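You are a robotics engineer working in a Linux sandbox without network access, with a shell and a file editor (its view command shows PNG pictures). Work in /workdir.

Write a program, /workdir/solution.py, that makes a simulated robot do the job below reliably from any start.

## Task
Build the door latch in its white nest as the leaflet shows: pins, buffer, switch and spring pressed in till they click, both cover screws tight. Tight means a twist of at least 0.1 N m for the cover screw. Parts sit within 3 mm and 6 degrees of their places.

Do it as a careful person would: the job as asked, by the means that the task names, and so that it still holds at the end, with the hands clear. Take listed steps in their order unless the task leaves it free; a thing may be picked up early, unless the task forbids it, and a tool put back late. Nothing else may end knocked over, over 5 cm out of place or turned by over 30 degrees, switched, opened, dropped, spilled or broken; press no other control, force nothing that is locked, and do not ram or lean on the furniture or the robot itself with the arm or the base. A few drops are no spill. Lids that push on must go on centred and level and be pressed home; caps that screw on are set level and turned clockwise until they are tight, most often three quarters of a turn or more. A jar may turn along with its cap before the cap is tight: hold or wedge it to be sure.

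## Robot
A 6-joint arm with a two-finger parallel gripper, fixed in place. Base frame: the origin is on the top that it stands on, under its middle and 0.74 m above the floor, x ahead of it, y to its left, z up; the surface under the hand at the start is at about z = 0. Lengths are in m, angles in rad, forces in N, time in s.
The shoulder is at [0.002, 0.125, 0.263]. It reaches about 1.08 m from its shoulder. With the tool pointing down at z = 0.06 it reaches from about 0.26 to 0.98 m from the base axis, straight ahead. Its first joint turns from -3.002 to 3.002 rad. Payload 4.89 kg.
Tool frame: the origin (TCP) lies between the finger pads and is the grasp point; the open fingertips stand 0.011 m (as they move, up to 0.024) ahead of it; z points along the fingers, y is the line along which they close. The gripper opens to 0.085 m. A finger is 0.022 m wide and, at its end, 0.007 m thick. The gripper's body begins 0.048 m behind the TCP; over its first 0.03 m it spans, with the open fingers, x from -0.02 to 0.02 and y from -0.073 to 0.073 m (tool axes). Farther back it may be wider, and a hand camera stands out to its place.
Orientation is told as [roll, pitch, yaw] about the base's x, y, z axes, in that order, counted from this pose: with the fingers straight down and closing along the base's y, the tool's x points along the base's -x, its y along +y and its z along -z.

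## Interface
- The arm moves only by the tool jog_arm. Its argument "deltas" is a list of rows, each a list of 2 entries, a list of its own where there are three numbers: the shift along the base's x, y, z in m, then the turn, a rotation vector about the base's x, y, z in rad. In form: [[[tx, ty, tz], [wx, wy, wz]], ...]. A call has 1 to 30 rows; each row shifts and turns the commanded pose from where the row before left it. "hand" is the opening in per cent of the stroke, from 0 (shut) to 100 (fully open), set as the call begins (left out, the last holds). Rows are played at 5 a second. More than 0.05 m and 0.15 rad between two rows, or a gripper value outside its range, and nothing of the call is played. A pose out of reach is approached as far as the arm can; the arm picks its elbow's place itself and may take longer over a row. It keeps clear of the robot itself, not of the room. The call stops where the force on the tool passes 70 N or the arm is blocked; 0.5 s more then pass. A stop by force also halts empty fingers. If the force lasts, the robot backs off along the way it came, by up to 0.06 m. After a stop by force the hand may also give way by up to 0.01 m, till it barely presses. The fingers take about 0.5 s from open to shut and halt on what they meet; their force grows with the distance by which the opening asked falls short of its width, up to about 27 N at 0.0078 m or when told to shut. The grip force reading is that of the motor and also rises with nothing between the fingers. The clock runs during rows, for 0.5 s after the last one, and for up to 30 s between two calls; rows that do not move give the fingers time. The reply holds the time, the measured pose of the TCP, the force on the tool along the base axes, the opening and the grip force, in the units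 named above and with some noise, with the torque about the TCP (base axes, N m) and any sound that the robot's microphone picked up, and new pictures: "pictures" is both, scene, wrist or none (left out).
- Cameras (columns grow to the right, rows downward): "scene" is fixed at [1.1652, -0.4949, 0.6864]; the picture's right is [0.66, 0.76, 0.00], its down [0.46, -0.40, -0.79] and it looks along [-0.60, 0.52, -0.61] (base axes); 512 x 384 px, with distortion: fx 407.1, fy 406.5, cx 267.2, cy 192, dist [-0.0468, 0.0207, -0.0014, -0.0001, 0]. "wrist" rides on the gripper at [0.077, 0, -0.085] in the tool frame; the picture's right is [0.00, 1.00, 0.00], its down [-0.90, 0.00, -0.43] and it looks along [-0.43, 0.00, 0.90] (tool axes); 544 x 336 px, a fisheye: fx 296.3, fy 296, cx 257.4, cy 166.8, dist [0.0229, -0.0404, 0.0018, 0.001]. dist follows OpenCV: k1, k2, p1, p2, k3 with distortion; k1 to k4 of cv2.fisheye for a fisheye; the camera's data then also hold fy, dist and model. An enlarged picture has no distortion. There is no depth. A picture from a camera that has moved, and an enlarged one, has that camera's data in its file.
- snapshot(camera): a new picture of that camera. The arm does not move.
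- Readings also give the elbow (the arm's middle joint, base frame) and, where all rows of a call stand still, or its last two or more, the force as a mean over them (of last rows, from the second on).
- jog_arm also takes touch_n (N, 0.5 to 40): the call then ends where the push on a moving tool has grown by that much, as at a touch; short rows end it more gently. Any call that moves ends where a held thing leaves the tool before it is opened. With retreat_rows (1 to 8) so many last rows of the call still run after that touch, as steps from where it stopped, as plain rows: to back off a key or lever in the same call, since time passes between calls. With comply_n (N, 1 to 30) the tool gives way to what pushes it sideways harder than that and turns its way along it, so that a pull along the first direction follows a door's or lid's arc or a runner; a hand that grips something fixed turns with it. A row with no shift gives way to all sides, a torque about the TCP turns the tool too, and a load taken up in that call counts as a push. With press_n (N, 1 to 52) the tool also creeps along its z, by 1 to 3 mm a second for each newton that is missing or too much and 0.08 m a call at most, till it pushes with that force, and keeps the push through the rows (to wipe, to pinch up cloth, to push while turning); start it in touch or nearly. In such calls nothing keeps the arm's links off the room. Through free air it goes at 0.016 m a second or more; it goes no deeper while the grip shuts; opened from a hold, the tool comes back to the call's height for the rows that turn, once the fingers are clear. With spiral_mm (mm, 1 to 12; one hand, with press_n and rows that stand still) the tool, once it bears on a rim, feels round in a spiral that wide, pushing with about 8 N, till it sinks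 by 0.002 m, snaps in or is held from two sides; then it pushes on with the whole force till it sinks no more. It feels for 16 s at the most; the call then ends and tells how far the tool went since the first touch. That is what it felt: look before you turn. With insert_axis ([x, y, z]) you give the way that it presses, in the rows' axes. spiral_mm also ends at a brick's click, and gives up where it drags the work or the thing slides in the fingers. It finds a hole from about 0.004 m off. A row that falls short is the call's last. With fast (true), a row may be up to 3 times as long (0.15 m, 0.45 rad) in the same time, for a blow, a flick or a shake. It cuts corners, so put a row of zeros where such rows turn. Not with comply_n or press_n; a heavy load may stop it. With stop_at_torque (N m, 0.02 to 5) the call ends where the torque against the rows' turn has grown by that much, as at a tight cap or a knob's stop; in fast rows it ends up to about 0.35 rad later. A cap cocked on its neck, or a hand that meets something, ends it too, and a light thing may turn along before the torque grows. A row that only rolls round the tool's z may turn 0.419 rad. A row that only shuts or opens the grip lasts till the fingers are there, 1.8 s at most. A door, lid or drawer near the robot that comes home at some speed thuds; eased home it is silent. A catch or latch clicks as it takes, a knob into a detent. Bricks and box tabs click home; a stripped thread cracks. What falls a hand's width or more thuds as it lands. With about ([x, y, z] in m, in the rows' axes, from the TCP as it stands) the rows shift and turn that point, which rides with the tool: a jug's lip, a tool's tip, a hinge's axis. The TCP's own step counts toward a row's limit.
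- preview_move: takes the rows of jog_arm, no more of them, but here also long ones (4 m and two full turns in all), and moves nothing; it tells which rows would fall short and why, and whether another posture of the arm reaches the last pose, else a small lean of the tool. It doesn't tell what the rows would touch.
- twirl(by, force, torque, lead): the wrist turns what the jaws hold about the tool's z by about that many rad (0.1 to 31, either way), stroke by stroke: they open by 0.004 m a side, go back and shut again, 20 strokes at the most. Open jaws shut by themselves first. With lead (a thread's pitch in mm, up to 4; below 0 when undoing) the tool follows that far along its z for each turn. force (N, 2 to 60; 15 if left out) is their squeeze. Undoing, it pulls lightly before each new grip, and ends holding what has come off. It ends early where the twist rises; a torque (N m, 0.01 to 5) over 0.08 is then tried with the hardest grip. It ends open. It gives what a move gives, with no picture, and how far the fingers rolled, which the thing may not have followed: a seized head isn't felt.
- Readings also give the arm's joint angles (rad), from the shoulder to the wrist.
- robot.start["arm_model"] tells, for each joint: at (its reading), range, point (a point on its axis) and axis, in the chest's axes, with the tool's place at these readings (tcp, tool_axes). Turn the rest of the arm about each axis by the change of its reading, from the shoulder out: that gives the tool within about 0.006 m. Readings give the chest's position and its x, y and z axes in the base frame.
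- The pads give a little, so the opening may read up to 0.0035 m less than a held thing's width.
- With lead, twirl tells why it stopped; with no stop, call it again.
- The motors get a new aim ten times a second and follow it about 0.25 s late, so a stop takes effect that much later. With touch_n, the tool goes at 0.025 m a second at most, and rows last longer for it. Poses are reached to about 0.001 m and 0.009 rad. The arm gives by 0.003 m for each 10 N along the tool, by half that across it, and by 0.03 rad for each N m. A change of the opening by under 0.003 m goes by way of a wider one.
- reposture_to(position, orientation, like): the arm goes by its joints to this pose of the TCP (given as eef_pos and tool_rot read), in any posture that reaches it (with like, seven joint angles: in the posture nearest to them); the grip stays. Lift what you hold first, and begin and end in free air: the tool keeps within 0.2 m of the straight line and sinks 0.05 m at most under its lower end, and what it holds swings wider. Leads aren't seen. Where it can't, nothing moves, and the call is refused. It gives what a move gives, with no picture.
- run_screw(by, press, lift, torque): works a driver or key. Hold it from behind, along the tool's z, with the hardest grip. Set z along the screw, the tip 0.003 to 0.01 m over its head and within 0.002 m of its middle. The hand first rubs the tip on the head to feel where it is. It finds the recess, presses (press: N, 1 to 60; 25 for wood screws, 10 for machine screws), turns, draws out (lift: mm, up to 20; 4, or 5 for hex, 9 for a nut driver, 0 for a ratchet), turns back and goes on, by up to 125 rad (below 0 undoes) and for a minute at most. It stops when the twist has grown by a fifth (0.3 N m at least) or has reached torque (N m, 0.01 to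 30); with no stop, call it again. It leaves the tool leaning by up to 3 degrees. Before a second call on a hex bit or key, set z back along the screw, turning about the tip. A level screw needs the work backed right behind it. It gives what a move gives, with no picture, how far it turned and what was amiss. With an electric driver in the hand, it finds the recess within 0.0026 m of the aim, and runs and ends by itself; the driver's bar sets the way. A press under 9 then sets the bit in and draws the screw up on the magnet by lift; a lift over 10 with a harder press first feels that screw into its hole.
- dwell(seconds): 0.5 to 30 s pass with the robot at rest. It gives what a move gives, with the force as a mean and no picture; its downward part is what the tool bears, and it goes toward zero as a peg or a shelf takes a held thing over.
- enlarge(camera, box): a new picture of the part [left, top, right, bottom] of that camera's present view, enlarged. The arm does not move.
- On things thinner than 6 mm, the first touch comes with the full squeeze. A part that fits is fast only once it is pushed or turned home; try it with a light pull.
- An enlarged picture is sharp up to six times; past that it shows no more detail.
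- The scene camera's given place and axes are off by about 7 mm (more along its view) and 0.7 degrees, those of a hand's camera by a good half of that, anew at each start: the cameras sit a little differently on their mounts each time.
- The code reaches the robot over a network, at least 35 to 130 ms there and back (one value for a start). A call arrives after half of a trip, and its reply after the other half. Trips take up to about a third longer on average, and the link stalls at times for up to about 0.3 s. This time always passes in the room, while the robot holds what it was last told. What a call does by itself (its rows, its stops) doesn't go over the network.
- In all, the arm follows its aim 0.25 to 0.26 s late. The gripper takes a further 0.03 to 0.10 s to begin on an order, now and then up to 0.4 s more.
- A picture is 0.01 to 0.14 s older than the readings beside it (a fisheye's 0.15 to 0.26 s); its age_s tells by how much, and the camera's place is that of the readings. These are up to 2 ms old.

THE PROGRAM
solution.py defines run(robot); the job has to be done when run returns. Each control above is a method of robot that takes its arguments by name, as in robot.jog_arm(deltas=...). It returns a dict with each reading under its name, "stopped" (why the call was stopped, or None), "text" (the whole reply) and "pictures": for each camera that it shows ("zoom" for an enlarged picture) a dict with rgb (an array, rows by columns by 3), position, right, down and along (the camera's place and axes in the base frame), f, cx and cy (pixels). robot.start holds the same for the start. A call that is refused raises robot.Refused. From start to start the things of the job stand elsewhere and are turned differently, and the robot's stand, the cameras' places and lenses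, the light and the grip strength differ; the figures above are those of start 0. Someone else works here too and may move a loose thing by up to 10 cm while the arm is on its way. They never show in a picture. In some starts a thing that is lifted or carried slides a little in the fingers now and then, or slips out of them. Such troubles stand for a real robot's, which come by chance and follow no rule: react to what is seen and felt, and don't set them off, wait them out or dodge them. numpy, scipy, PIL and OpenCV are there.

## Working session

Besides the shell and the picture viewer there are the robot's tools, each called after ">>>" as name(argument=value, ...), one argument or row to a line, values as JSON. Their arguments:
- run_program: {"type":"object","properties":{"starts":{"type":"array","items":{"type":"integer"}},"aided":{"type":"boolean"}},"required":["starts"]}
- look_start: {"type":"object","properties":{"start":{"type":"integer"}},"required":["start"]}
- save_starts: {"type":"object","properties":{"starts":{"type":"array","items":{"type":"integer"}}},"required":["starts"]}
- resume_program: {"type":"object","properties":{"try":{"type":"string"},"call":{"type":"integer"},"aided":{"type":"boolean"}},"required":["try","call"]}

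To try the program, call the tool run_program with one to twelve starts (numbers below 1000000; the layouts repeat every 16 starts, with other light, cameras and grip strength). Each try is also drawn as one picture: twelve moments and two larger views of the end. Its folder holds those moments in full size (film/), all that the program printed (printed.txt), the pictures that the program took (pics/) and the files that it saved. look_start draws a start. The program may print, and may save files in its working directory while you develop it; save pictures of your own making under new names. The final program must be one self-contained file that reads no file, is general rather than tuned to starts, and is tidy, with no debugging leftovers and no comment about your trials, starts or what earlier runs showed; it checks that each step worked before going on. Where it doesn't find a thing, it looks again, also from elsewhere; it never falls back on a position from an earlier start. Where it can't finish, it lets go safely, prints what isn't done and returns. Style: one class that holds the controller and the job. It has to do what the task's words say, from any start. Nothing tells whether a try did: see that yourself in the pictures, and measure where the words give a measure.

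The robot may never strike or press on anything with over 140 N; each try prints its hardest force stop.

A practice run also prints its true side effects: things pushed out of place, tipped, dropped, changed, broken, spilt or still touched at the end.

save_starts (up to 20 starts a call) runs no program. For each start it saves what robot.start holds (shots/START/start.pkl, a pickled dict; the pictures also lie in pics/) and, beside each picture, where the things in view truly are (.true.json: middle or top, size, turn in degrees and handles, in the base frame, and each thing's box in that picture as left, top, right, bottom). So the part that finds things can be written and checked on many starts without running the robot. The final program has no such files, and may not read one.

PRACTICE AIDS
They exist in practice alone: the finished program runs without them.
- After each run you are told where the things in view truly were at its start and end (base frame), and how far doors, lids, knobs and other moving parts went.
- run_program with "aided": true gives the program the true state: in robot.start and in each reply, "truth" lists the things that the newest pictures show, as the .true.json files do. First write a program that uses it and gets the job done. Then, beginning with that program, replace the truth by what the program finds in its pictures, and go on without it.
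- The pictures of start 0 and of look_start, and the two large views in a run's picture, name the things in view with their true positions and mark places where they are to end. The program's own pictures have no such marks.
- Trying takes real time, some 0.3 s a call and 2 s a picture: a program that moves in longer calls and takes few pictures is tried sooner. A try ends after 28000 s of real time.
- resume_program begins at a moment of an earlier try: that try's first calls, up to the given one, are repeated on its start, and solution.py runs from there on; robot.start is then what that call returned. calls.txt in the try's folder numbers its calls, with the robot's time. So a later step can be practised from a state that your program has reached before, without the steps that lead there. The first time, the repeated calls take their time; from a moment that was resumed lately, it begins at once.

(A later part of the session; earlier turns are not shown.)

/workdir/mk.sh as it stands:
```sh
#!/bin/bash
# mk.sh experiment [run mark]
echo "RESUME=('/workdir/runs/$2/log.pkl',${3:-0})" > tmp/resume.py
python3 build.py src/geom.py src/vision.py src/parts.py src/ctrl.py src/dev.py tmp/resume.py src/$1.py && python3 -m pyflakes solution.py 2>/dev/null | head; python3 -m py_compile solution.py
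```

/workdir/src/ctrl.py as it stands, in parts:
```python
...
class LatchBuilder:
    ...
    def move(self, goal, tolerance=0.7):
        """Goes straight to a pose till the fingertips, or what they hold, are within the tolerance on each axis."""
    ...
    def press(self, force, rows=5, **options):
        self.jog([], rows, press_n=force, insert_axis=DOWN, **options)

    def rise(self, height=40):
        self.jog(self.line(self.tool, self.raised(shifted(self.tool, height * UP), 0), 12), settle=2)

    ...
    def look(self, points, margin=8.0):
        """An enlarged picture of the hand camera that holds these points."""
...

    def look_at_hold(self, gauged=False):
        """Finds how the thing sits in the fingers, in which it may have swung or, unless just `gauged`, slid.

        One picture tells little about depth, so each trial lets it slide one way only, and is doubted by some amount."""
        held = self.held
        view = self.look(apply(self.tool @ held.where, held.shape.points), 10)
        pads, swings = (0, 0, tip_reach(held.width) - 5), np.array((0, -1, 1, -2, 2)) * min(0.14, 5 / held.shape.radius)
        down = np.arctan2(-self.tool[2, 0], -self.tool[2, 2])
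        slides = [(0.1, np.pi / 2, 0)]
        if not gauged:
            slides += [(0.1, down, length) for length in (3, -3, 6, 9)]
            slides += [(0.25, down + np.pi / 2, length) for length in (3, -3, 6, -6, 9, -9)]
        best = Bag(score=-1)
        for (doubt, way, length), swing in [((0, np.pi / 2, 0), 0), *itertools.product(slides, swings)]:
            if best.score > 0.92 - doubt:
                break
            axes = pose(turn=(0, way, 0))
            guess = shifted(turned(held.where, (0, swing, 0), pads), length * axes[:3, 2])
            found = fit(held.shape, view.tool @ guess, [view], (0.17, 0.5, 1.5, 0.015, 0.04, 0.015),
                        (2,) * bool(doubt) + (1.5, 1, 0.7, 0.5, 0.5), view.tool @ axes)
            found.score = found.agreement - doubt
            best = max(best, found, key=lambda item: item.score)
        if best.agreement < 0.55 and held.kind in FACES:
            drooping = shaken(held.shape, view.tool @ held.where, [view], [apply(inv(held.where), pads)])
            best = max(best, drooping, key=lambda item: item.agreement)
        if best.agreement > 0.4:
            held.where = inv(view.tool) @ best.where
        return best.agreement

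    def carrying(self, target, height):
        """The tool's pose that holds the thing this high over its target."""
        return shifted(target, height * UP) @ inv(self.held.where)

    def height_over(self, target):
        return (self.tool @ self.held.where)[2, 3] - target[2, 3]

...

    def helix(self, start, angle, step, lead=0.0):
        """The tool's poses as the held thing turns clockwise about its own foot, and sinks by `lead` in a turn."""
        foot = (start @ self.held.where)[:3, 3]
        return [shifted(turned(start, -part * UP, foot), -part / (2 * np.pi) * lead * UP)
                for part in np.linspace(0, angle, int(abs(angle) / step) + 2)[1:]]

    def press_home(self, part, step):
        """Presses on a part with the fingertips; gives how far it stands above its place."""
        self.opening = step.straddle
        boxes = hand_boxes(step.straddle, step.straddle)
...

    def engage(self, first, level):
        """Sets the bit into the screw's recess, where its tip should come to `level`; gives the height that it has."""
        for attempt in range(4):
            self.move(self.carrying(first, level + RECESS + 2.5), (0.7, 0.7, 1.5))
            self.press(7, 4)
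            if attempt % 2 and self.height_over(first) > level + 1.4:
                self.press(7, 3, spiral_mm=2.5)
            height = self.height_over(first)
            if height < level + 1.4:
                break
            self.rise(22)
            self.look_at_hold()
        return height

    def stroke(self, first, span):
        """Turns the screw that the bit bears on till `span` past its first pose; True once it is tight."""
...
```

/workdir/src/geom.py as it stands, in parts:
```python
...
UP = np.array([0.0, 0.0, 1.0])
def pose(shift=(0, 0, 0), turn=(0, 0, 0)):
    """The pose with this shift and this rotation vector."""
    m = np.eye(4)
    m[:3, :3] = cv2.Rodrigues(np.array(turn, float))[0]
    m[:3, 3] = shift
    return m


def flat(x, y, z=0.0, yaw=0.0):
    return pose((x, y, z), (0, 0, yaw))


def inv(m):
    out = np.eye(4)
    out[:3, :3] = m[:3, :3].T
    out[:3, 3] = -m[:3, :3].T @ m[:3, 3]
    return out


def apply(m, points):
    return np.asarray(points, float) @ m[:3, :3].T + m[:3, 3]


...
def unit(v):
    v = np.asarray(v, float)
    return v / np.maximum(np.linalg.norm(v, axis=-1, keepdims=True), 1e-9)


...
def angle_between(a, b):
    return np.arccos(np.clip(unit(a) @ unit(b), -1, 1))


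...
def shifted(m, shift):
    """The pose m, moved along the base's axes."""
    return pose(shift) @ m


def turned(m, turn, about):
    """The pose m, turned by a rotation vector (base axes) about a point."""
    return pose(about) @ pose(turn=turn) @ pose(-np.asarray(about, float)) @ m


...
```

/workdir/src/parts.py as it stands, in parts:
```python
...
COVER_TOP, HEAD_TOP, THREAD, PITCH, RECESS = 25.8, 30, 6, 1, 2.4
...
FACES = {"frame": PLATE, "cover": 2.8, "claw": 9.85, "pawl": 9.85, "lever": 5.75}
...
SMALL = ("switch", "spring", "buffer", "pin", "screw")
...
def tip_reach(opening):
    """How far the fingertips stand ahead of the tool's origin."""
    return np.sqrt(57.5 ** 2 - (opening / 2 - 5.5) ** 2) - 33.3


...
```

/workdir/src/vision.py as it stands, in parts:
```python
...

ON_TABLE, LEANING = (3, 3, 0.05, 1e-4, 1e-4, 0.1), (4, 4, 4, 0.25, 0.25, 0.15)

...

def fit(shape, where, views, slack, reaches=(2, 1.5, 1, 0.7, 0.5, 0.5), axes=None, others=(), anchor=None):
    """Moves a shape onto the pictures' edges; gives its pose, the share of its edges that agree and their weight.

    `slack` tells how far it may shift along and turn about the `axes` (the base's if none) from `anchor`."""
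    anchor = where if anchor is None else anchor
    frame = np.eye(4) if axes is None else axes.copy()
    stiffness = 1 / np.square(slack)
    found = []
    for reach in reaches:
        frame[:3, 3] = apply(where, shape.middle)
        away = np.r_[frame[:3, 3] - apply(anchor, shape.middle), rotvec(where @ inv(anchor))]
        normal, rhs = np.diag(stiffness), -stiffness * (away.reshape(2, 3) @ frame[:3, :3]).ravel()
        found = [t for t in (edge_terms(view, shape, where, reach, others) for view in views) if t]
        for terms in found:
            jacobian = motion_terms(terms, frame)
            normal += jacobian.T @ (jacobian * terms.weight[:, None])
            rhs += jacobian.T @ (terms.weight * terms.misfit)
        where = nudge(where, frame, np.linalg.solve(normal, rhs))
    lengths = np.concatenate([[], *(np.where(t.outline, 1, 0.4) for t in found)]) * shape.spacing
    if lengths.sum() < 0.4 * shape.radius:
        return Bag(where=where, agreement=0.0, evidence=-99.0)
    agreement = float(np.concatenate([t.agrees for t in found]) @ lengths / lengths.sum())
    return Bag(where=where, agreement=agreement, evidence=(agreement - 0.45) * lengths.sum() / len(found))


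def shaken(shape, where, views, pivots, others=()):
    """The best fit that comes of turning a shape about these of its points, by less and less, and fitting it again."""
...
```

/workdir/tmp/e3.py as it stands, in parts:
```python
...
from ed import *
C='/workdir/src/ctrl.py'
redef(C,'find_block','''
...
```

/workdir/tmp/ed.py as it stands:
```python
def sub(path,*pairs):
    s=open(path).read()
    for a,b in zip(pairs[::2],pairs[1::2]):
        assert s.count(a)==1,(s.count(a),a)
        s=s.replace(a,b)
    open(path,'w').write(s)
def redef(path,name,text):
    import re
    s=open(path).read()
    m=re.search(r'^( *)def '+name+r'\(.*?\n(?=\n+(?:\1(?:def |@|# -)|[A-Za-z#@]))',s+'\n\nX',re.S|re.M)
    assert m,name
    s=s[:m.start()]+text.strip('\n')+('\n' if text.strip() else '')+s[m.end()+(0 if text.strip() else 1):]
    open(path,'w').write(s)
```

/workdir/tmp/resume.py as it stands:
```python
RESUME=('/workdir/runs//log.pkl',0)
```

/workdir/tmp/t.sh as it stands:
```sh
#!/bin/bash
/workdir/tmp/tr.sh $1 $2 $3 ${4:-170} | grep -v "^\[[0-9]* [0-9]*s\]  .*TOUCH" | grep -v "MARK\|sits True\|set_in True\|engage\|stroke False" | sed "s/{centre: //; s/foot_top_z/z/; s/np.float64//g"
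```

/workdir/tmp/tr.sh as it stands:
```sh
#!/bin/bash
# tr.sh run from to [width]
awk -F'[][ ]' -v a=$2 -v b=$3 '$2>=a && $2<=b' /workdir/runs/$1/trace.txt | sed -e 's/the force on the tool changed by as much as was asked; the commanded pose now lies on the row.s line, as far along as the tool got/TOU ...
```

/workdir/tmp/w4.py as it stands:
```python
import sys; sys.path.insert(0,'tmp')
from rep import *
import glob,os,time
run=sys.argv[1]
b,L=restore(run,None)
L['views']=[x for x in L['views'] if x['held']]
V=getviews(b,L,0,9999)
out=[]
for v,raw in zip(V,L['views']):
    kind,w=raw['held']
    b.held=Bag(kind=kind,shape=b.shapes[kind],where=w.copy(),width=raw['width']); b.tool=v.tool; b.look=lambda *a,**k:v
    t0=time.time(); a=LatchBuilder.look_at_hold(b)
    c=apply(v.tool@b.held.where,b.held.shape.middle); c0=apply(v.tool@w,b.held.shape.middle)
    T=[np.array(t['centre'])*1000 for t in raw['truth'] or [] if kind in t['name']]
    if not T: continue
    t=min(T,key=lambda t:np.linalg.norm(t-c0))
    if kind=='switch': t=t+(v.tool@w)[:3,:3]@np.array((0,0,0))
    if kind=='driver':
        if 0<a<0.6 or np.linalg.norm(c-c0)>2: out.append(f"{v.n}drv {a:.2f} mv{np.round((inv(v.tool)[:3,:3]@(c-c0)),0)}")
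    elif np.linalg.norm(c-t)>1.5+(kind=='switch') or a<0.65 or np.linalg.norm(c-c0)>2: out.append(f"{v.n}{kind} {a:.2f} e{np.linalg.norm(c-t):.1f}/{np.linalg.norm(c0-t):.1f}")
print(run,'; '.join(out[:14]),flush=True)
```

```bash
cd /workdir; grep -E "gauge_tip|engage|stroke|look_at_hold|take_driver|return_driver|move |drive " runs/039_start56/trace.txt | awk -F'[][ ]' '$2>=385' | cut -c1-118 | sed 's/np.float64//g' | head -64;  grep -E "gauge_tip|engage|stroke|look_at_hold|move " runs/039_start60/trace.txt | tail -32 | head -22 | cut -c1-118
```

```text
[388 803s] look_at_hold 0.07 -0.03 -0.04 /0.0 0.1 0.0; 0.89 
[388 803s] gauge_tip 38.73 -0.45 188.51 /-178.9 0.0 18.2; 
[394 811s] engage 3.14 level 2.85 -1.72 -0.53 3.14 /-0.1 0.5 -0.2; [0.3 1.3 2.2] 
[395 815s] stroke False -0.09 -1.84 2.36 /-1.0 0.5 89.5; 4.72 0.06 [-2.7 -0.3  2.3] 
[400 823s] engage 2.03 level 2.39 -0.44 -0.37 2.03 /-0.0 0.2 -0.2; [-0.4 -2.5 -2.8] 
[401 827s] stroke False -2.29 -2.43 2.95 /-0.3 1.0 89.9; 4.71 -0.006 [1.4 0.5 1.2] 
[408 837s] look_at_hold 6.97 1.43 9.21 /-0.4 1.1 0.2; 0.72 
[415 861s] look_at_hold -0.16 -0.03 0.01 /0.0 -0.1 -0.0; 0.74 
[422 870s] look_at_hold -0.02 -0.03 -0.02 /0.0 -0.0 0.0; 0.75 
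[427 891s] look_at_hold -0.09 -0.01 -0.00 /0.0 -0.0 0.0; 0.72 
[427 891s] engage 3.5 level 1.28 0.46 -1.14 22.92 /-0.0 -0.1 0.1; [-0.3 -0.7 -3.4] cpu2
[430 896s] look_at_hold 0.26 -0.00 -0.08 /0.0 0.1 0.0; 0.86 
[434 902s] look_at_hold 2.31 0.02 -0.50 /-0.0 0.9 -0.0; 0.89 
[434 902s] gauge_tip 47.91 0.94 196.68 /178.5 0.2 -21.2; 
[437 906s] engage 1.86 level 1.28 -2.03 -0.47 1.86 /-0.3 0.7 0.0; [0.1 2.2 3.7] 
[438 910s] stroke False -0.42 -0.55 1.16 /-0.7 0.1 90.1; 4.71 -0.001 [-0.2 -0.7  3.6] 
[442 918s] engage 1.15 level 1.11 -0.48 0.04 1.15 /0.0 0.4 -0.3; [-0.9 -0.2  3.4] 
[443 921s] stroke False -0.31 -1.37 0.66 /-0.6 0.0 89.6; 4.72 -0.009 [-1.  -0.1  2.5] 
[449 931s] engage 0.75 level 0.4 -1.42 -0.41 0.75 /-0.1 0.1 -0.2; [0.3 1.3 3.9] 
[450 935s] stroke False -0.03 -2.28 0.17 /-1.0 0.4 89.9; 4.71 -0.009 [-1.5  0.1  5. ] 
[455 942s] look_at_hold 0.73 0.22 0.16 /-0.0 -0.4 0.2; 0.71 
[464 969s] look_at_hold -0.07 0.18 0.00 /-0.1 -0.0 -0.1; 0.75 
[467 973s] engage -0.06 level -0.0 -1.90 -0.49 -0.06 /-0.5 0.4 -0.3; [0.2 2.5 3.9] 
[468 977s] stroke False -0.27 -1.55 -0.76 /-1.0 0.1 89.6; 4.72 0.035 [-2.5 -0.2  4.3] 
[471 983s] engage -0.56 level -0.81 -1.66 0.04 -0.56 /0.1 0.4 -0.0; [0.9 2.5 4.5] 
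[472 987s] stroke False -0.03 -1.36 -0.87 /-0.6 0.4 89.7; 4.72 -0.009 [-2.6  0.3  3.4] 
[479 998s] engage -1.15 level -1.31 -1.07 -0.34 -1.15 /-0.1 0.0 0.0; [0.5 1.6 4.3] 
[480 1002s] stroke False -0.25 -2.02 -1.66 /-0.6 -0.0 89.9; 4.71 0.002 [-0.9 -0.3  5.3] 
[490 1015s] look_at_hold -0.57 -0.93 4.56 /0.3 -1.0 -0.2; 0.86 
[498 1026s] move True 8 (0.7, 0.7, 1.5)
[499 1027s] engage -0.63 level -1.9 0.20 0.71 -0.63 /0.1 0.2 0.1; [-0.1  1.3  3.7] 
[504 1034s] stroke True 1.39 0.74 -3.74 /0.5 -0.1 -133.3; 2.33 0.292 [0.2 0.8 8.5] 
[505 1036s] drive None cpu4
[507 1041s] look_at_hold 0.60 -0.02 -0.15 /0.0 0.1 0.0; 0.81 
[511 1048s] look_at_hold -0.18 0.02 0.03 /-0.0 -0.1 0.0; 0.9 
[511 1048s] gauge_tip 48.36 0.42 200.98 /178.9 0.2 -19.1; 
[520 1058s] look_at_hold -0.02 0.00 -0.01 /-0.0 -0.0 -0.0; 0.86 
[523 1063s] engage 3.41 level 3.39 -1.42 -0.34 3.41 /-0.1 0.3 0.5; [1.7 2.5 5.1] 
[524 1067s] stroke False -0.22 -0.57 3.01 /-0.8 -0.1 90.1; 4.71 0.008 [-1.4 -1.6  2.5] 
[527 1073s] engage 2.83 level 2.66 -0.95 -0.20 2.83 /-0.1 0.0 0.1; [0.1 0.7 5.3] 
[528 1076s] stroke False -0.35 -1.27 2.31 /-0.2 0.2 89.7; 4.72 -0.009 [-0.6 -0.2  3.4] 
[532 1083s] look_at_hold -0.45 -0.41 2.17 /0.1 -0.5 0.0; 0.84 
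[535 1088s] engage 2.65 level 2.08 0.70 0.14 2.65 /-0.1 -0.1 -0.3; [0.4 0.3 4.3] 
[536 1091s] stroke False -0.43 0.04 1.85 /-0.1 -0.1 89.7; 4.72 0.002 [-0.3 -0.2  2.7] 
[542 1101s] engage 1.91 level 1.9 -0.63 -0.47 1.91 /0.0 0.4 -0.0; [0.6 1.3 3.1] 
[543 1105s] stroke False -0.16 -0.77 1.30 /-0.4 0.4 89.7; 4.72 0.0 [-1.5  0.4  4.2] 
[545 1110s] engage 1.49 level 1.16 -1.04 -0.13 1.49 /0.0 0.7 0.1; [-0.5  1.5  4.6] 
[546 1113s] stroke False -0.63 0.09 1.00 /-0.5 0.3 90.1; 4.71 0.022 [-1.   0.   3.6] 
[550 1120s] move False 3 (0.7, 0.7, 1.5)
[553 1123s] look_at_hold -9.65 -0.00 9.77 /-0.0 -4.2 -0.1; 0.82 
[557 1129s] engage -0.91 level 0.74 -0.50 -0.86 -0.91 /0.0 -0.0 0.2; [0.6 1.3 4. ] 
[561 1138s] look_at_hold 0.81 -0.09 -0.18 /0.0 0.3 -0.1; 0.88 
[566 1150s] return_driver None 
[580 1176s] take_driver None 
[582 1183s] look_at_hold -1.54 0.90 9.62 /-0.2 -0.3 0.1; 0.82 
[586 1189s] look_at_hold -0.12 -0.10 0.01 /0.0 -0.0 0.1; 0.85 
[586 1189s] gauge_tip 37.92 0.80 197.59 /178.8 0.2 -18.3; 
[591 1195s] engage -0.17 level 0.74 -1.83 -0.40 -0.17 /-0.1 0.5 0.1; [-0.5  1.   2.5] 
[592 1199s] stroke False -1.41 0.34 -0.68 /-0.3 -0.0 89.7; 4.72 0.024 [-1.5 -1.5 -0.1] 
[599 1210s] engage -1.49 level -0.92 -0.16 0.17 -1.49 /0.1 0.1 0.0; [1.3 0.5 3.2] 
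[600 1214s] stroke False -0.45 -0.98 -2.17 /-0.4 0.3 89.9; 4.71 0.017 [-1.   1.7  4.8] 
[609 1226s] look_at_hold -0.14 0.55 0.16 /-0.2 -0.3 0.1; 0.84 
[613 1232s] engage -2.24 level -2.24 -1.11 -0.25 -2.24 /-0.0 0.3 0.1; [-0.1  0.5  4.9] 
[614 1235s] stroke False -0.10 -1.65 -2.82 /-0.6 0.2 90.1; 4.71 0.03 [-2.8  0.2  3. ] 
[401 792s] engage -3.14 level -2.4 -0.46 0.06 -3.14 /0.0 0.1 -0.1; [-0.2 -0.7  5.1] 
[405 798s] stroke True -0.53 -0.32 -3.13 /-0.2 0.3 -54.5; 0.95 0.27 [-0.2  0.1  8.4] 
[408 802s] look_at_hold -0.60 0.14 -0.13 /-0.1 -0.2 0.1; 0.8 
[412 809s] look_at_hold -0.03 0.16 -0.12 /-0.0 -0.0 -0.0; 0.8 
[412 809s] gauge_tip 0.03 -0.35 192.14 /-179.9 0.1 -0.4; 
[417 816s] engage 3.02 level 2.85 -0.47 -0.90 3.02 /-0.0 0.2 -0.0; [0.2 0.6 3.4] 
[418 820s] stroke False 0.12 -1.12 2.32 /-0.3 0.2 90.3; 4.71 -0.0 [ 0.9 -1.1  4.1] 
[420 825s] engage 2.52 level 2.27 -0.59 -0.73 2.52 /-0.0 0.4 -0.5; [-0.7 -0.3  4.9] 
[421 828s] stroke False 0.32 -1.05 1.72 /-0.2 0.2 89.5; 4.72 0.02 [ 0.1 -0.9  5.6] 
[423 833s] engage 1.52 level 1.77 -0.59 -0.32 1.52 /-0.0 0.4 0.2; [-1.8  0.2  4.3] 
[424 837s] stroke False 0.01 -0.87 0.72 /-0.6 0.4 90.3; 4.71 -0.001 [ 0.6 -2.   3.5] 
[428 844s] engage 0.82 level 0.77 -0.89 -0.09 0.82 /-0.0 0.2 -0.0; [-2.7 -0.1  6.3] 
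[429 848s] stroke False 0.10 -0.59 0.22 /-0.2 0.2 90.2; 4.71 -0.01 [-0.6  0.6  2.7] 
[433 855s] look_at_hold 0.57 0.09 0.06 /-0.2 0.1 1.2; 0.71 
[439 878s] look_at_hold 0.65 0.42 0.06 /-0.1 0.2 -0.5; 0.76 
[443 882s] look_at_hold 0.13 0.09 0.07 /0.0 0.0 -0.3; 0.77 
[451 908s] look_at_hold 0.95 0.02 0.07 /-0.0 0.3 -0.0; 0.77 
[451 908s] engage 2.42 level 0.07 0.62 0.49 21.44 /0.1 -0.1 0.1; [ 0.9 -0.2 -3.5] cpu2
[454 912s] look_at_hold -0.08 -0.03 0.07 /0.0 -0.0 -0.0; 0.73 
[458 918s] look_at_hold -2.00 0.19 -0.11 /-0.0 -0.6 -0.3; 0.86 
[458 918s] gauge_tip 0.27 0.43 194.53 /179.8 -0.1 0.3; 
[460 922s] engage 0.12 level 0.07 -0.84 -0.40 0.12 /-0.0 0.3 -0.0; [-0.6 -1.1  3.7] 
```

```bash
cd /workdir; export OMP_NUM_THREADS=1 OPENBLAS_NUM_THREADS=1; cat > tmp/e1.py <<'E'
import sys; sys.path.insert(0,'tmp')
from ed import *
redef('src/ctrl.py','look_at_hold','''
    def look_at_hold(self, gauged=False):
        """Finds how the thing sits in the fingers, in which it may have swung or, unless just `gauged`, slid.

        A picture hardly shows the depth of a small thing, so each trial slides it one way only, and is doubted."""
        held = self.held
        shape, large = held.shape, held.kind not in SMALL
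        view = self.look(apply(self.tool @ held.where, shape.points), 10)
        pads, swings = (0, 0, tip_reach(held.width) - 5), np.array((0, -1, 1, -2, 2)) * min(0.14, 5 / shape.radius)
        down = np.arctan2(-self.tool[2, 0], -self.tool[2, 2])
        slides = [(0.1, np.pi / 2, 0)]
        if not gauged:
            slides += [(0.1, down, length) for length in (0, 3, -3, 6, 9, 12)]
            slides += [(0.25, down + np.pi / 2, length) for length in (3, -3, 6, -6, 9, -9)]
        best = Bag(score=-1, agreement=0)
        for (doubt, way, length), swing in [((0, np.pi / 2, 0), 0), *itertools.product(slides, swings)]:
            axes = pose(turn=(0, way, 0))
            guess = shifted(turned(held.where, (0, swing, 0), pads), length * axes[:3, 2])
            slack = (1.5 if large and length else 0.17, 0.5, 1.5, 0.015, 0.04, 0.015)
            found = fit(shape, view.tool @ guess, [view], slack, (2,) * bool(doubt) + REACHES[1:], view.tool @ axes)
            found.score = found.agreement - doubt * (0.4 if large else 1)
            best = max(best, found, key=lambda item: item.score)
            if best.agreement > 0.85:
                break
        if best.agreement < 0.55 and held.kind in FACES:
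            drooping = shaken(shape, view.tool @ held.where, [view], [apply(inv(held.where), pads)])
            best = max(best, drooping, key=lambda item: item.agreement)
        if best.agreement > 0.4:
            held.where = inv(view.tool) @ best.where
        return best.agreement
''')
sub('src/vision.py','reaches=(2, 1.5, 1, 0.7, 0.5, 0.5), axes','reaches=REACHES, axes','ON_TABLE, LEANING = (3','REACHES = (2, 1.5, 1, 0.7, 0.5, 0.5)\nON_TABLE, LEANING = (3')
redef('src/ctrl.py','helix','''
    def helix(self, start, angle, step, lead=0.0):
        """The tool's poses as the held thing turns clockwise about its own foot, and sinks by `lead` in a turn.

        The steps are shorter for a leaning hand, which the whole arm must swing round."""
        foot, step = (start @ self.held.where)[:3, 3], step / (1 + 4 * angle_between(start[:3, 2], -UP))
        return [shifted(turned(start, -part * UP, foot), -part / (2 * np.pi) * lead * UP)
                for part in np.linspace(0, angle, int(abs(angle) / step) + 2)[1:]]
''')
redef('src/ctrl.py','engage','''
    def engage(self, first, level):
        """Sets the bit into the screw's recess, where its tip should come to `level`; gives the height that it has."""
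        for attempt, offset in enumerate((0, 0, 2, -2, 0)):
            self.move(self.carrying(first @ flat(offset, 0), level + RECESS + 2.5), (0.7, 0.7, 1.5))
            self.press(7, 4)
            if attempt == 4 and self.height_over(first) > level + 1.4:
                self.press(7, 3, spiral_mm=2.5)
            height = self.height_over(first)
            if height < level + 1.4:
                break
            self.rise(22)
            self.look_at_hold()
        return height
''')
E
python3 tmp/e1.py; python3 tmp/w9.py | tr '\n' ';' | sed 's/0[0-9]*_start//g'; echo; ls -d runs/03[4589]_* runs/036_start2[35]| xargs -n1 basename | xargs -P2 -n1 python3 tmp/w4.py 2>&1 | sed 's/[0-9]*drv[^;]*;\?//g' | cut -c1-250
```

```text
30 pitch 10 39 [ 0.  -0.1 -0.1] [0.9 0.3 0.8];31 pitch 14 12 [ 0.  -0.   0.2] [1.5 0.4 1. ];39 pitch 7 7 [-0.1 -0.2  0.3] [0.3 0.5 0.4];48 pitch 9 10 [ 0.4  0.1 -0.2] [0.4 0.3 0.3];50 pitch 0 7 [-0.1 -0.1  0.1] [0.3 0.3 0.3];51 pitch 1 5 [-0.  -0.1  0. ] [0.3 0.2 0.2];52 pitch 7 5 [ 0.2 -0.3  0.3] [0.9 0.2 0.7];53 pitch 0 5 [-0.3  0.1 -0. ] [0.2 0.3 0.4];54 pitch 1 8 [-0.5 -0.2  0. ] [0.3 0.2 0.5];56 pitch 11 22 [0.7 0.1 0.8] [1.1 0.4 0.9];57 pitch 0 5 [-0.3  0.4  0.1] [0.1 0.3 0.2];59 pitch 31 30 [ 0.8 -0.2  0.3] [0.8 0.3 0.4];60 pitch 0 12 [ 0.3 -0.1  0.5] [1.1 0.2 1. ];61 pitch 1 6 [-0.3  0.2 -0.1] [0.2 0.2 0.4];62 pitch 11 18 [ 0.4 -0.1  0.2] [1.5 0.4 0.8];
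034_start0 41frame 0.70 e1.3/1.2; 81pin 0.65 e0.6/0.7
034_start3 38frame 0.63 e1.1/6.4; 63frame 0.69 e0.9/5.1
034_start12 40frame 0.68 e2.1/0.6; 341screw 0.80 e11.5/9.9;   
034_start6 74pin 0.65 e1.3/1.0
035_start1 259pawl 0.95 e1.5/1.2
035_start5 123switch 0.94 e3.3/2.0
035_start10   
035_start9 
036_start25 85pin 0.65 e1.9/2.5; 129switch 0.92 e2.9/2.8
038_start34 218lever 0.93 e0.6/6.5
038_start39 42frame 0.74 e1.5/1.0; 154spring 0.93 e1.7/1.8; 
036_start23 111frame 0.78 e1.1/10.8; 118frame 0.79 e1.5/11.0; 124frame 0.80 e0.7/10.4; 291buffer 0.91 e2.2/2.5; 369spring 0.93 e1.6/1.7; 
038_start43 246spring 0.90 e1.7/1.6; 390screw 0.68 e4.3/1.3
038_start40 152spring 0.95 e2.0/1.9
039_start50 41frame 0.74 e1.6/1.2; 214lever 0.91 e1.1/4.5;  
039_start48 66pin 0.64 e0.5/0.6; 203claw 0.84 e1.5/1.0
039_start52 172spring 0.94 e2.3/2.3; 
039_start51 41frame 0.65 e0.6/0.4
039_start53 
039_start54 236pawl 0.88 e2.3/2.2;  
039_start57 143switch 0.95 e2.7/2.5
039_start56 44frame 0.76 e1.2/1.8; 154switch 0.93 e3.1/2.9; 179spring 0.94 e2.0/1.8; 363screw 0.67 e1.7/1.4;     
039_start59 43frame 0.76 e2.0/1.2; 114buffer 0.88 e1.9/2.1; 164spring 0.86 e1.7/1.8; 289screw 0.85 e4.9/0.6;         
039_start60 177spring 0.94 e2.2/1.5;      
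039_start61 128switch 0.94 e2.7/2.4; 197spring 0.91 e1.5/1.5; 241pawl 0.90 e1.1/2.2; 
039_start62 164spring 0.91 e1.8/1.7;  
```

```bash
cd /workdir; tmp/t.sh 039_start56 296 362 150 | grep -v "free_turn\|look_at"; echo; tmp/t.sh 039_start52 286 300 150; tmp/t.sh 039_start53 208 222 150;  tmp/t.sh 039_start62 278 305 150; tmp/t.sh 039_start51 108 142 150
```

```text
[298 603s] press_home 0.34 False 
[299 603s] inspect 0.26 0.03 -0.62 /0.3 -0.3 -0.0; [0.221, -0.6, 0.051], yaw: 90.0, tilt: 1, z: [0.043, 0.06]} 
[299 603s] install DONE cover real 932 cpu 104 cpu2
[303 611s] find screw 382.38 -499.80 0.00 /0.0 -0.0 0.2; 0.56 t0 [0.383, -0.499, 0.008], yaw: -35.0, tilt: 0, z: [0.0, 0.016]} 
[303 611s] plan screw 24 (0.9, 0.00 0.00 31.70 /0.0 180.0 0.0;, 20) 
[305 617s] pick False 19.9 
[309 624s] find screw 383.23 -498.24 -0.01 /-0.0 -0.0 0.1; 0.64 t0 [0.383, -0.499, 0.008], yaw: -35.0, tilt: 0, z: [0.0, 0.016]} 
[309 624s] plan screw 24 (0.9, 0.00 0.00 31.70 /0.0 180.0 0.0;, 20) 
[316 637s] close_on True 10.3 11 0.45 -0.29 0.29 /-0.1 0.2 -0.0; 
[317 639s] pick True 10.3 
[325 656s]  {press_n: 7, spiral_mm: 2.5} | went: [-0.0001, -0.0004, -0.0003] / row 3: SANK F [0.6, 1.3, 0.4] w 0.0103
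[325 656s] lower True -0.66 0.28 -0.55 /0.2 -0.7 0.1; [0.6 1.3 0.4] False 
[330 667s] inspect -0.42 0.22 -0.37 /0.2 -0.2 0.0; [0.202, -0.652, 0.047], yaw: -178.0, tilt: 0, z: [0.039, 0.055]} 
[330 667s] install DONE screw real 1024 cpu 107 cpu3
[334 677s] find screw 297.37 -229.66 -0.00 /-0.0 -0.0 0.7; 0.56 t0 [0.298, -0.229, 0.008], yaw: -15.0, tilt: 0, z: [0.0, 0.016]} 
[334 677s] plan screw 24 (0.9, 0.00 0.00 31.70 /0.0 180.0 0.0;, 20) 
[336 683s] pick False 19.4 
[344 701s] search screw 0 screw:0.50(t77) cpu3
[348 714s] find screw 402.28 -191.34 2.65 /21.2 -74.9 26.7; 0.56 t77 [0.396, -0.196, 0.004], yaw: -42.0, tilt: 76, z: [-0.005, 0.014
[348 714s] plan screw 24 (18.4, 18.52 0.00 29.81 /-0.0 -120.0 -0.0;, 20) cpu4
[350 721s] pick False 19.4 
[354 731s] find screw 402.16 -191.07 2.64 /21.5 -74.9 27.0; 0.54 t77 [0.396, -0.196, 0.004], yaw: -42.0, tilt: 76, z: [-0.005, 0.014
[354 731s] plan screw 24 (18.6, -18.52 0.00 29.81 /0.0 120.0 0.0;, 20) cpu4
[360 744s] close_on True 10.3 11 -0.24 -0.22 0.34 /0.2 0.2 -0.3; 
[361 746s] pick True 10.3 

[290 607s] inspect -0.29 -0.14 -0.81 /0.3 0.1 -0.0; [0.548, 0.098, 0.047], yaw: 134.0, tilt: 0, z: [0.039, 0.055]} 
[290 607s] install DONE screw real 1117 cpu 136 cpu2
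[295 620s] find screw 945.16 55.42 0.01 /-0.0 -0.0 0.4; 0.56 t0 [0.946, 0.055, 0.008], yaw: 73.0, tilt: 0, z: [0.0, 0.016]} cpu2
[295 620s] plan screw 24 (1.8, 0.00 0.00 33.70 /0.0 180.0 0.0;, 16) 
[297 624s] pick False 15.5 
[209 446s] look_at_hold -0.10 -0.01 0.02 /0.1 -0.2 -0.0; 0.91 
[212 467s]  {press_n: 7, spiral_mm: 2.5} | went: [0.001, -0.001, -0.0022] F [0.6, -2.1, 5.8] w 0.0118
[212 467s] lower True -0.49 -1.95 -1.62 /0.5 1.3 3.3; [ 0.6 -2.1  5.8] False 
[215 470s] inspect -0.16 -0.62 -0.17 /-0.1 0.1 0.5; [0.472, -0.304, 0.046], yaw: -45.0, tilt: 0, z: [0.036, 0.056]} 
[215 470s] install DONE lever real 880 cpu 105 
[217 474s] find cover 504.78 -161.80 0.00 /0.0 0.0 131.5; 0.91 t0 [0.499, -0.168, 0.009], yaw: 131.0, tilt: 0, z: [0.0, 0.017]} 
[217 474s] plan cover 1 (6.2, 1.86 17.05 30.10 /-0.0 -160.0 -0.0;, 14.5) 
[219 481s] pick False 14.7 
[278 570s] inspect 0.15 0.03 -0.65 /0.4 0.2 -0.0; [0.548, 0.248, 0.047], yaw: 76.0, tilt: 0, z: [0.039, 0.055]} 
[278 570s] install DONE screw real 1054 cpu 117 cpu2
[282 579s] find screw 732.02 328.92 -0.04 /-0.0 0.0 1.3; 0.81 t0 [0.732, 0.329, 0.008], yaw: 33.0, tilt: 0, z: [0.0, 0.016]} 
[282 579s] plan screw 24 (0.9, 0.00 0.00 31.70 /0.0 180.0 0.0;, 20) 
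[284 585s] pick False 20.3 
[292 604s] search screw 0 screw:0.50(t77) cpu11
[296 625s] find screw 651.30 365.64 2.66 /87.3 -36.4 109.8; 0.81 t77 [0.657, 0.36, 0.004], yaw: 41.0, tilt: 76, z: [-0.004, 0.013]} 
[296 625s] plan screw 24 (13.6, -18.03 0.00 29.73 /0.0 150.0 0.0;, 20) cpu2
[304 640s] close_on True 10.4 11 0.08 -0.55 -0.04 /0.1 0.3 0.0; 
[305 642s] pick True 10.4 
[305 642s] free_turn 651.93 248.16 40.14 /0.0 0.0 -90.1; 1.05 
[108 236s] inspect -0.24 0.01 -0.04 /-0.1 0.2 0.0; [0.528, 0.28, 0.035], yaw: 120.0, tilt: 0, z: [0.02, 0.05]} 
[108 236s] install DONE pin real 592 cpu 84 cpu3
[112 244s] find buffer 582.52 399.11 -0.02 /0.0 -0.0 -0.9; 0.77 t0 [0.583, 0.399, 0.009], yaw: 121.0, tilt: 0, z: [0.0, 0.018]} 
[112 244s] plan buffer 24 (0.4, 0.00 0.00 30.67 /0.0 180.0 0.0;, 24) 
[114 250s] pick False 24.0 
[122 269s] search buffer 0 spring:0.76(t12) claw:0.84 pawl:0.96 lever:0.87 cover:0.83 pin:0.45 pin:0.45 screw:0.74! switch:0.75 buffer:0.82!(t90) scre
[126 287s] find buffer 633.48 359.56 7.39 /105.2 -36.6 105.2; 0.9 t90 [0.641, 0.354, 0.008], yaw: 52.0, tilt: 90, z: [-0.003, 0.018]
[126 287s] plan buffer 24 None 
[126 287s] plan buffer 8 (17.5, -22.17 0.00 13.50 /0.0 90.0 0.0;, 20) 
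[135 308s] close_on True 14.9 15 0.17 0.32 -0.03 /0.4 0.1 -0.4; 
[136 310s] pick True 14.9 
[140 319s] set_down None 
[140 319s] restage None cpu2
```

```bash
cd /workdir; export OMP_NUM_THREADS=1 OPENBLAS_NUM_THREADS=1; cat > tmp/e1.py <<'E'
import sys; sys.path.insert(0,'tmp')
from ed import *
sub('src/ctrl.py','''            found.score = found.agreement - doubt * (0.4 if large else 1)
''','''            across = np.linalg.norm(np.cross(axes[:3, 2], unit(self.mount[:3, 3] - pads)))
            found.score = found.agreement - doubt * (0.4 if large else max(1, 0.5 / (across + 0.01)))
''')
E
python3 tmp/e1.py; for r in 039_start59 038_start43 034_start12; do python3 tmp/w4.py $r | sed 's/[0-9]*drv[^;]*;\?//g'; done; cp -r src tmp/src_bak8; ./mk.sh x_drop
```

```text
039_start59 43frame 0.76 e2.0/1.2; 114buffer 0.88 e1.9/2.1; 164spring 0.86 e1.7/1.8; 289screw 0.85 e4.9/0.6;         
038_start43 246spring 0.90 e1.7/1.6; 390screw 0.57 e1.3/1.3
034_start12 40frame 0.68 e2.1/0.6; 341screw 0.80 e11.5/9.9;   
```

```bash
cd /workdir && ls && wc -l src/*.py && cat mk.sh && cat src/x_drop.py && cat src/x_all.py && cat tmp/anom.sh
```

```text
__pycache__
build.py
mk.sh
pics
runs
shots
solution.py
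src
start0
tmp
  1159 src/ctrl.py
    94 src/dev.py
   285 src/geom.py
   206 src/parts.py
   309 src/vision.py
     9 src/x_a.py
    10 src/x_all.py
    23 src/x_b.py
    40 src/x_c.py
    16 src/x_d.py
    47 src/x_drop.py
    25 src/x_e.py
    17 src/x_f.py
    30 src/x_g.py
    23 src/x_h.py
    17 src/x_i.py
    34 src/x_survey.py
  2344 total
#!/bin/bash
# mk.sh experiment [run mark]
echo "RESUME=('/workdir/runs/$2/log.pkl',${3:-0})" > tmp/resume.py
python3 build.py src/geom.py src/vision.py src/parts.py src/ctrl.py src/dev.py tmp/resume.py src/$1.py && python3 -m pyflakes solution.py 2>/dev/null | head; python3 -m py_compile solution.py
def run(robot):
    d=Dev(robot)
    rng=np.random.default_rng(int(robot.start['eef_pos'][0]*1e5)%9973+int(np.sum(robot.start['pictures']['scene']['rgb'][::50,::50])))
    todo=set()
    lower=Dev.lower
    def dropping(s,step,target):
        k=len(s.built)
        if k not in todo:
            todo.add(k)
            path=s.route(s.carrying(target,step.entry+14))
            if path:
                i=int(rng.integers(1,len(path)+1)) if rng.random()<0.75 else max(len(path)-int(rng.integers(2,5)),1)
                s.jog(path[:i],settle=2)
                ax=np.r_[rng.normal(0,0.12,2),0]
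                g=shifted(turned(s.tool,ax,(s.tool@s.held.where)[:3,3]),(0,0,rng.uniform(2,15)))
                s.jog(s.line(s.tool,g),settle=2)
                w=s.tool@s.held.where; s.say('DROP',step.kind,fmt(w))
                s.held=None; s.set_opening(s.width+12); s.set_opening(0)
                raise Slipped(w[:3,3]*(1,1,0)+np.r_[rng.normal(0,25,2),0])
        return lower(s,step,target)
    def set_in(s,step,target):
        return Dev_set_in(s,step,target)
    Dev_set_in=Dev.set_in
    Dev.lower=dropping
    try:
        d.survey()
        for step in STEPS:
            try: d.install(step)
            except Unfinished as e:
                print('FAILED',step.kind,e)
                if d.held: d.put_aside()
                d.lost=None
                d.overview([(-200,0),(200,0)])
                name={'screw':'cover screw'}.get(step.kind,step.kind)
                for t in [t for t in d.spy.truth or [] if t['name'].endswith(step.kind)]:
                    d.say('TRUE',t); c=np.array(t['centre'])*1000; V=[]
                    for _ in range(2):
                        if d.go_to_see(c,175+d.shapes[step.kind].radius,avoid=V): V.append(d.look([c],d.shapes[step.kind].radius+20))
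                d.built.append(d.thing(step.kind,d.fixed['nest'].where@flat(0,0,NEST_TOP)@step.seat))
                if step.kind=='frame': break
        d.finish()
    except Exception:
        d.say(traceback.format_exc()); print(traceback.format_exc()[-600:])
    try:
        r=d.robot.snapshot(camera='scene'); d.say('END',f'real {time.time()-d.t0:.0f} cpu {time.process_time():.0f}')
    finally:
        d.save()
def run(robot):
    d=Dev(robot)
    try:
        d.build()
    except Exception:
        d.say(traceback.format_exc()); print(traceback.format_exc()[-600:])
    try:
        r=d.robot.snapshot(camera='scene'); d.say('END',f'real {time.time()-d.t0:.0f} cpu {time.process_time():.0f}')
    finally:
        d.save()
#!/bin/bash
for d in runs/$1*; do echo "== $(basename $d) $(grep END $d/trace.txt | cut -c1-60) tight: $(grep 'stroke True' $d/trace.txt | awk '{print $12}' | tr '\n' ' ')"; grep -E "SLIPPED|UNFIN|set_in False|pick False|restage|search |travel failed|move False|stops so far|thud|crack|Traceback|find_block False" $d/trace.txt | grep -v MARK | cut -c1-${2:-130} | head -${3:-14}; echo "   gauges $(grep -c gauge_tip $d/trace.txt) takes $(grep -c take_driver $d/trace.txt) spirals $(grep -c spiral_mm $d/trace.txt)"; done
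```

```bash
cd /workdir && ./mk.sh x_drop && grep -c "" solution.py && tail -5 solution.py
```

```text
2107
        d.say(traceback.format_exc()); print(traceback.format_exc()[-600:])
    try:
        r=d.robot.snapshot(camera='scene'); d.say('END',f'real {time.time()-d.t0:.0f} cpu {time.process_time():.0f}')
    finally:
        d.save()
```

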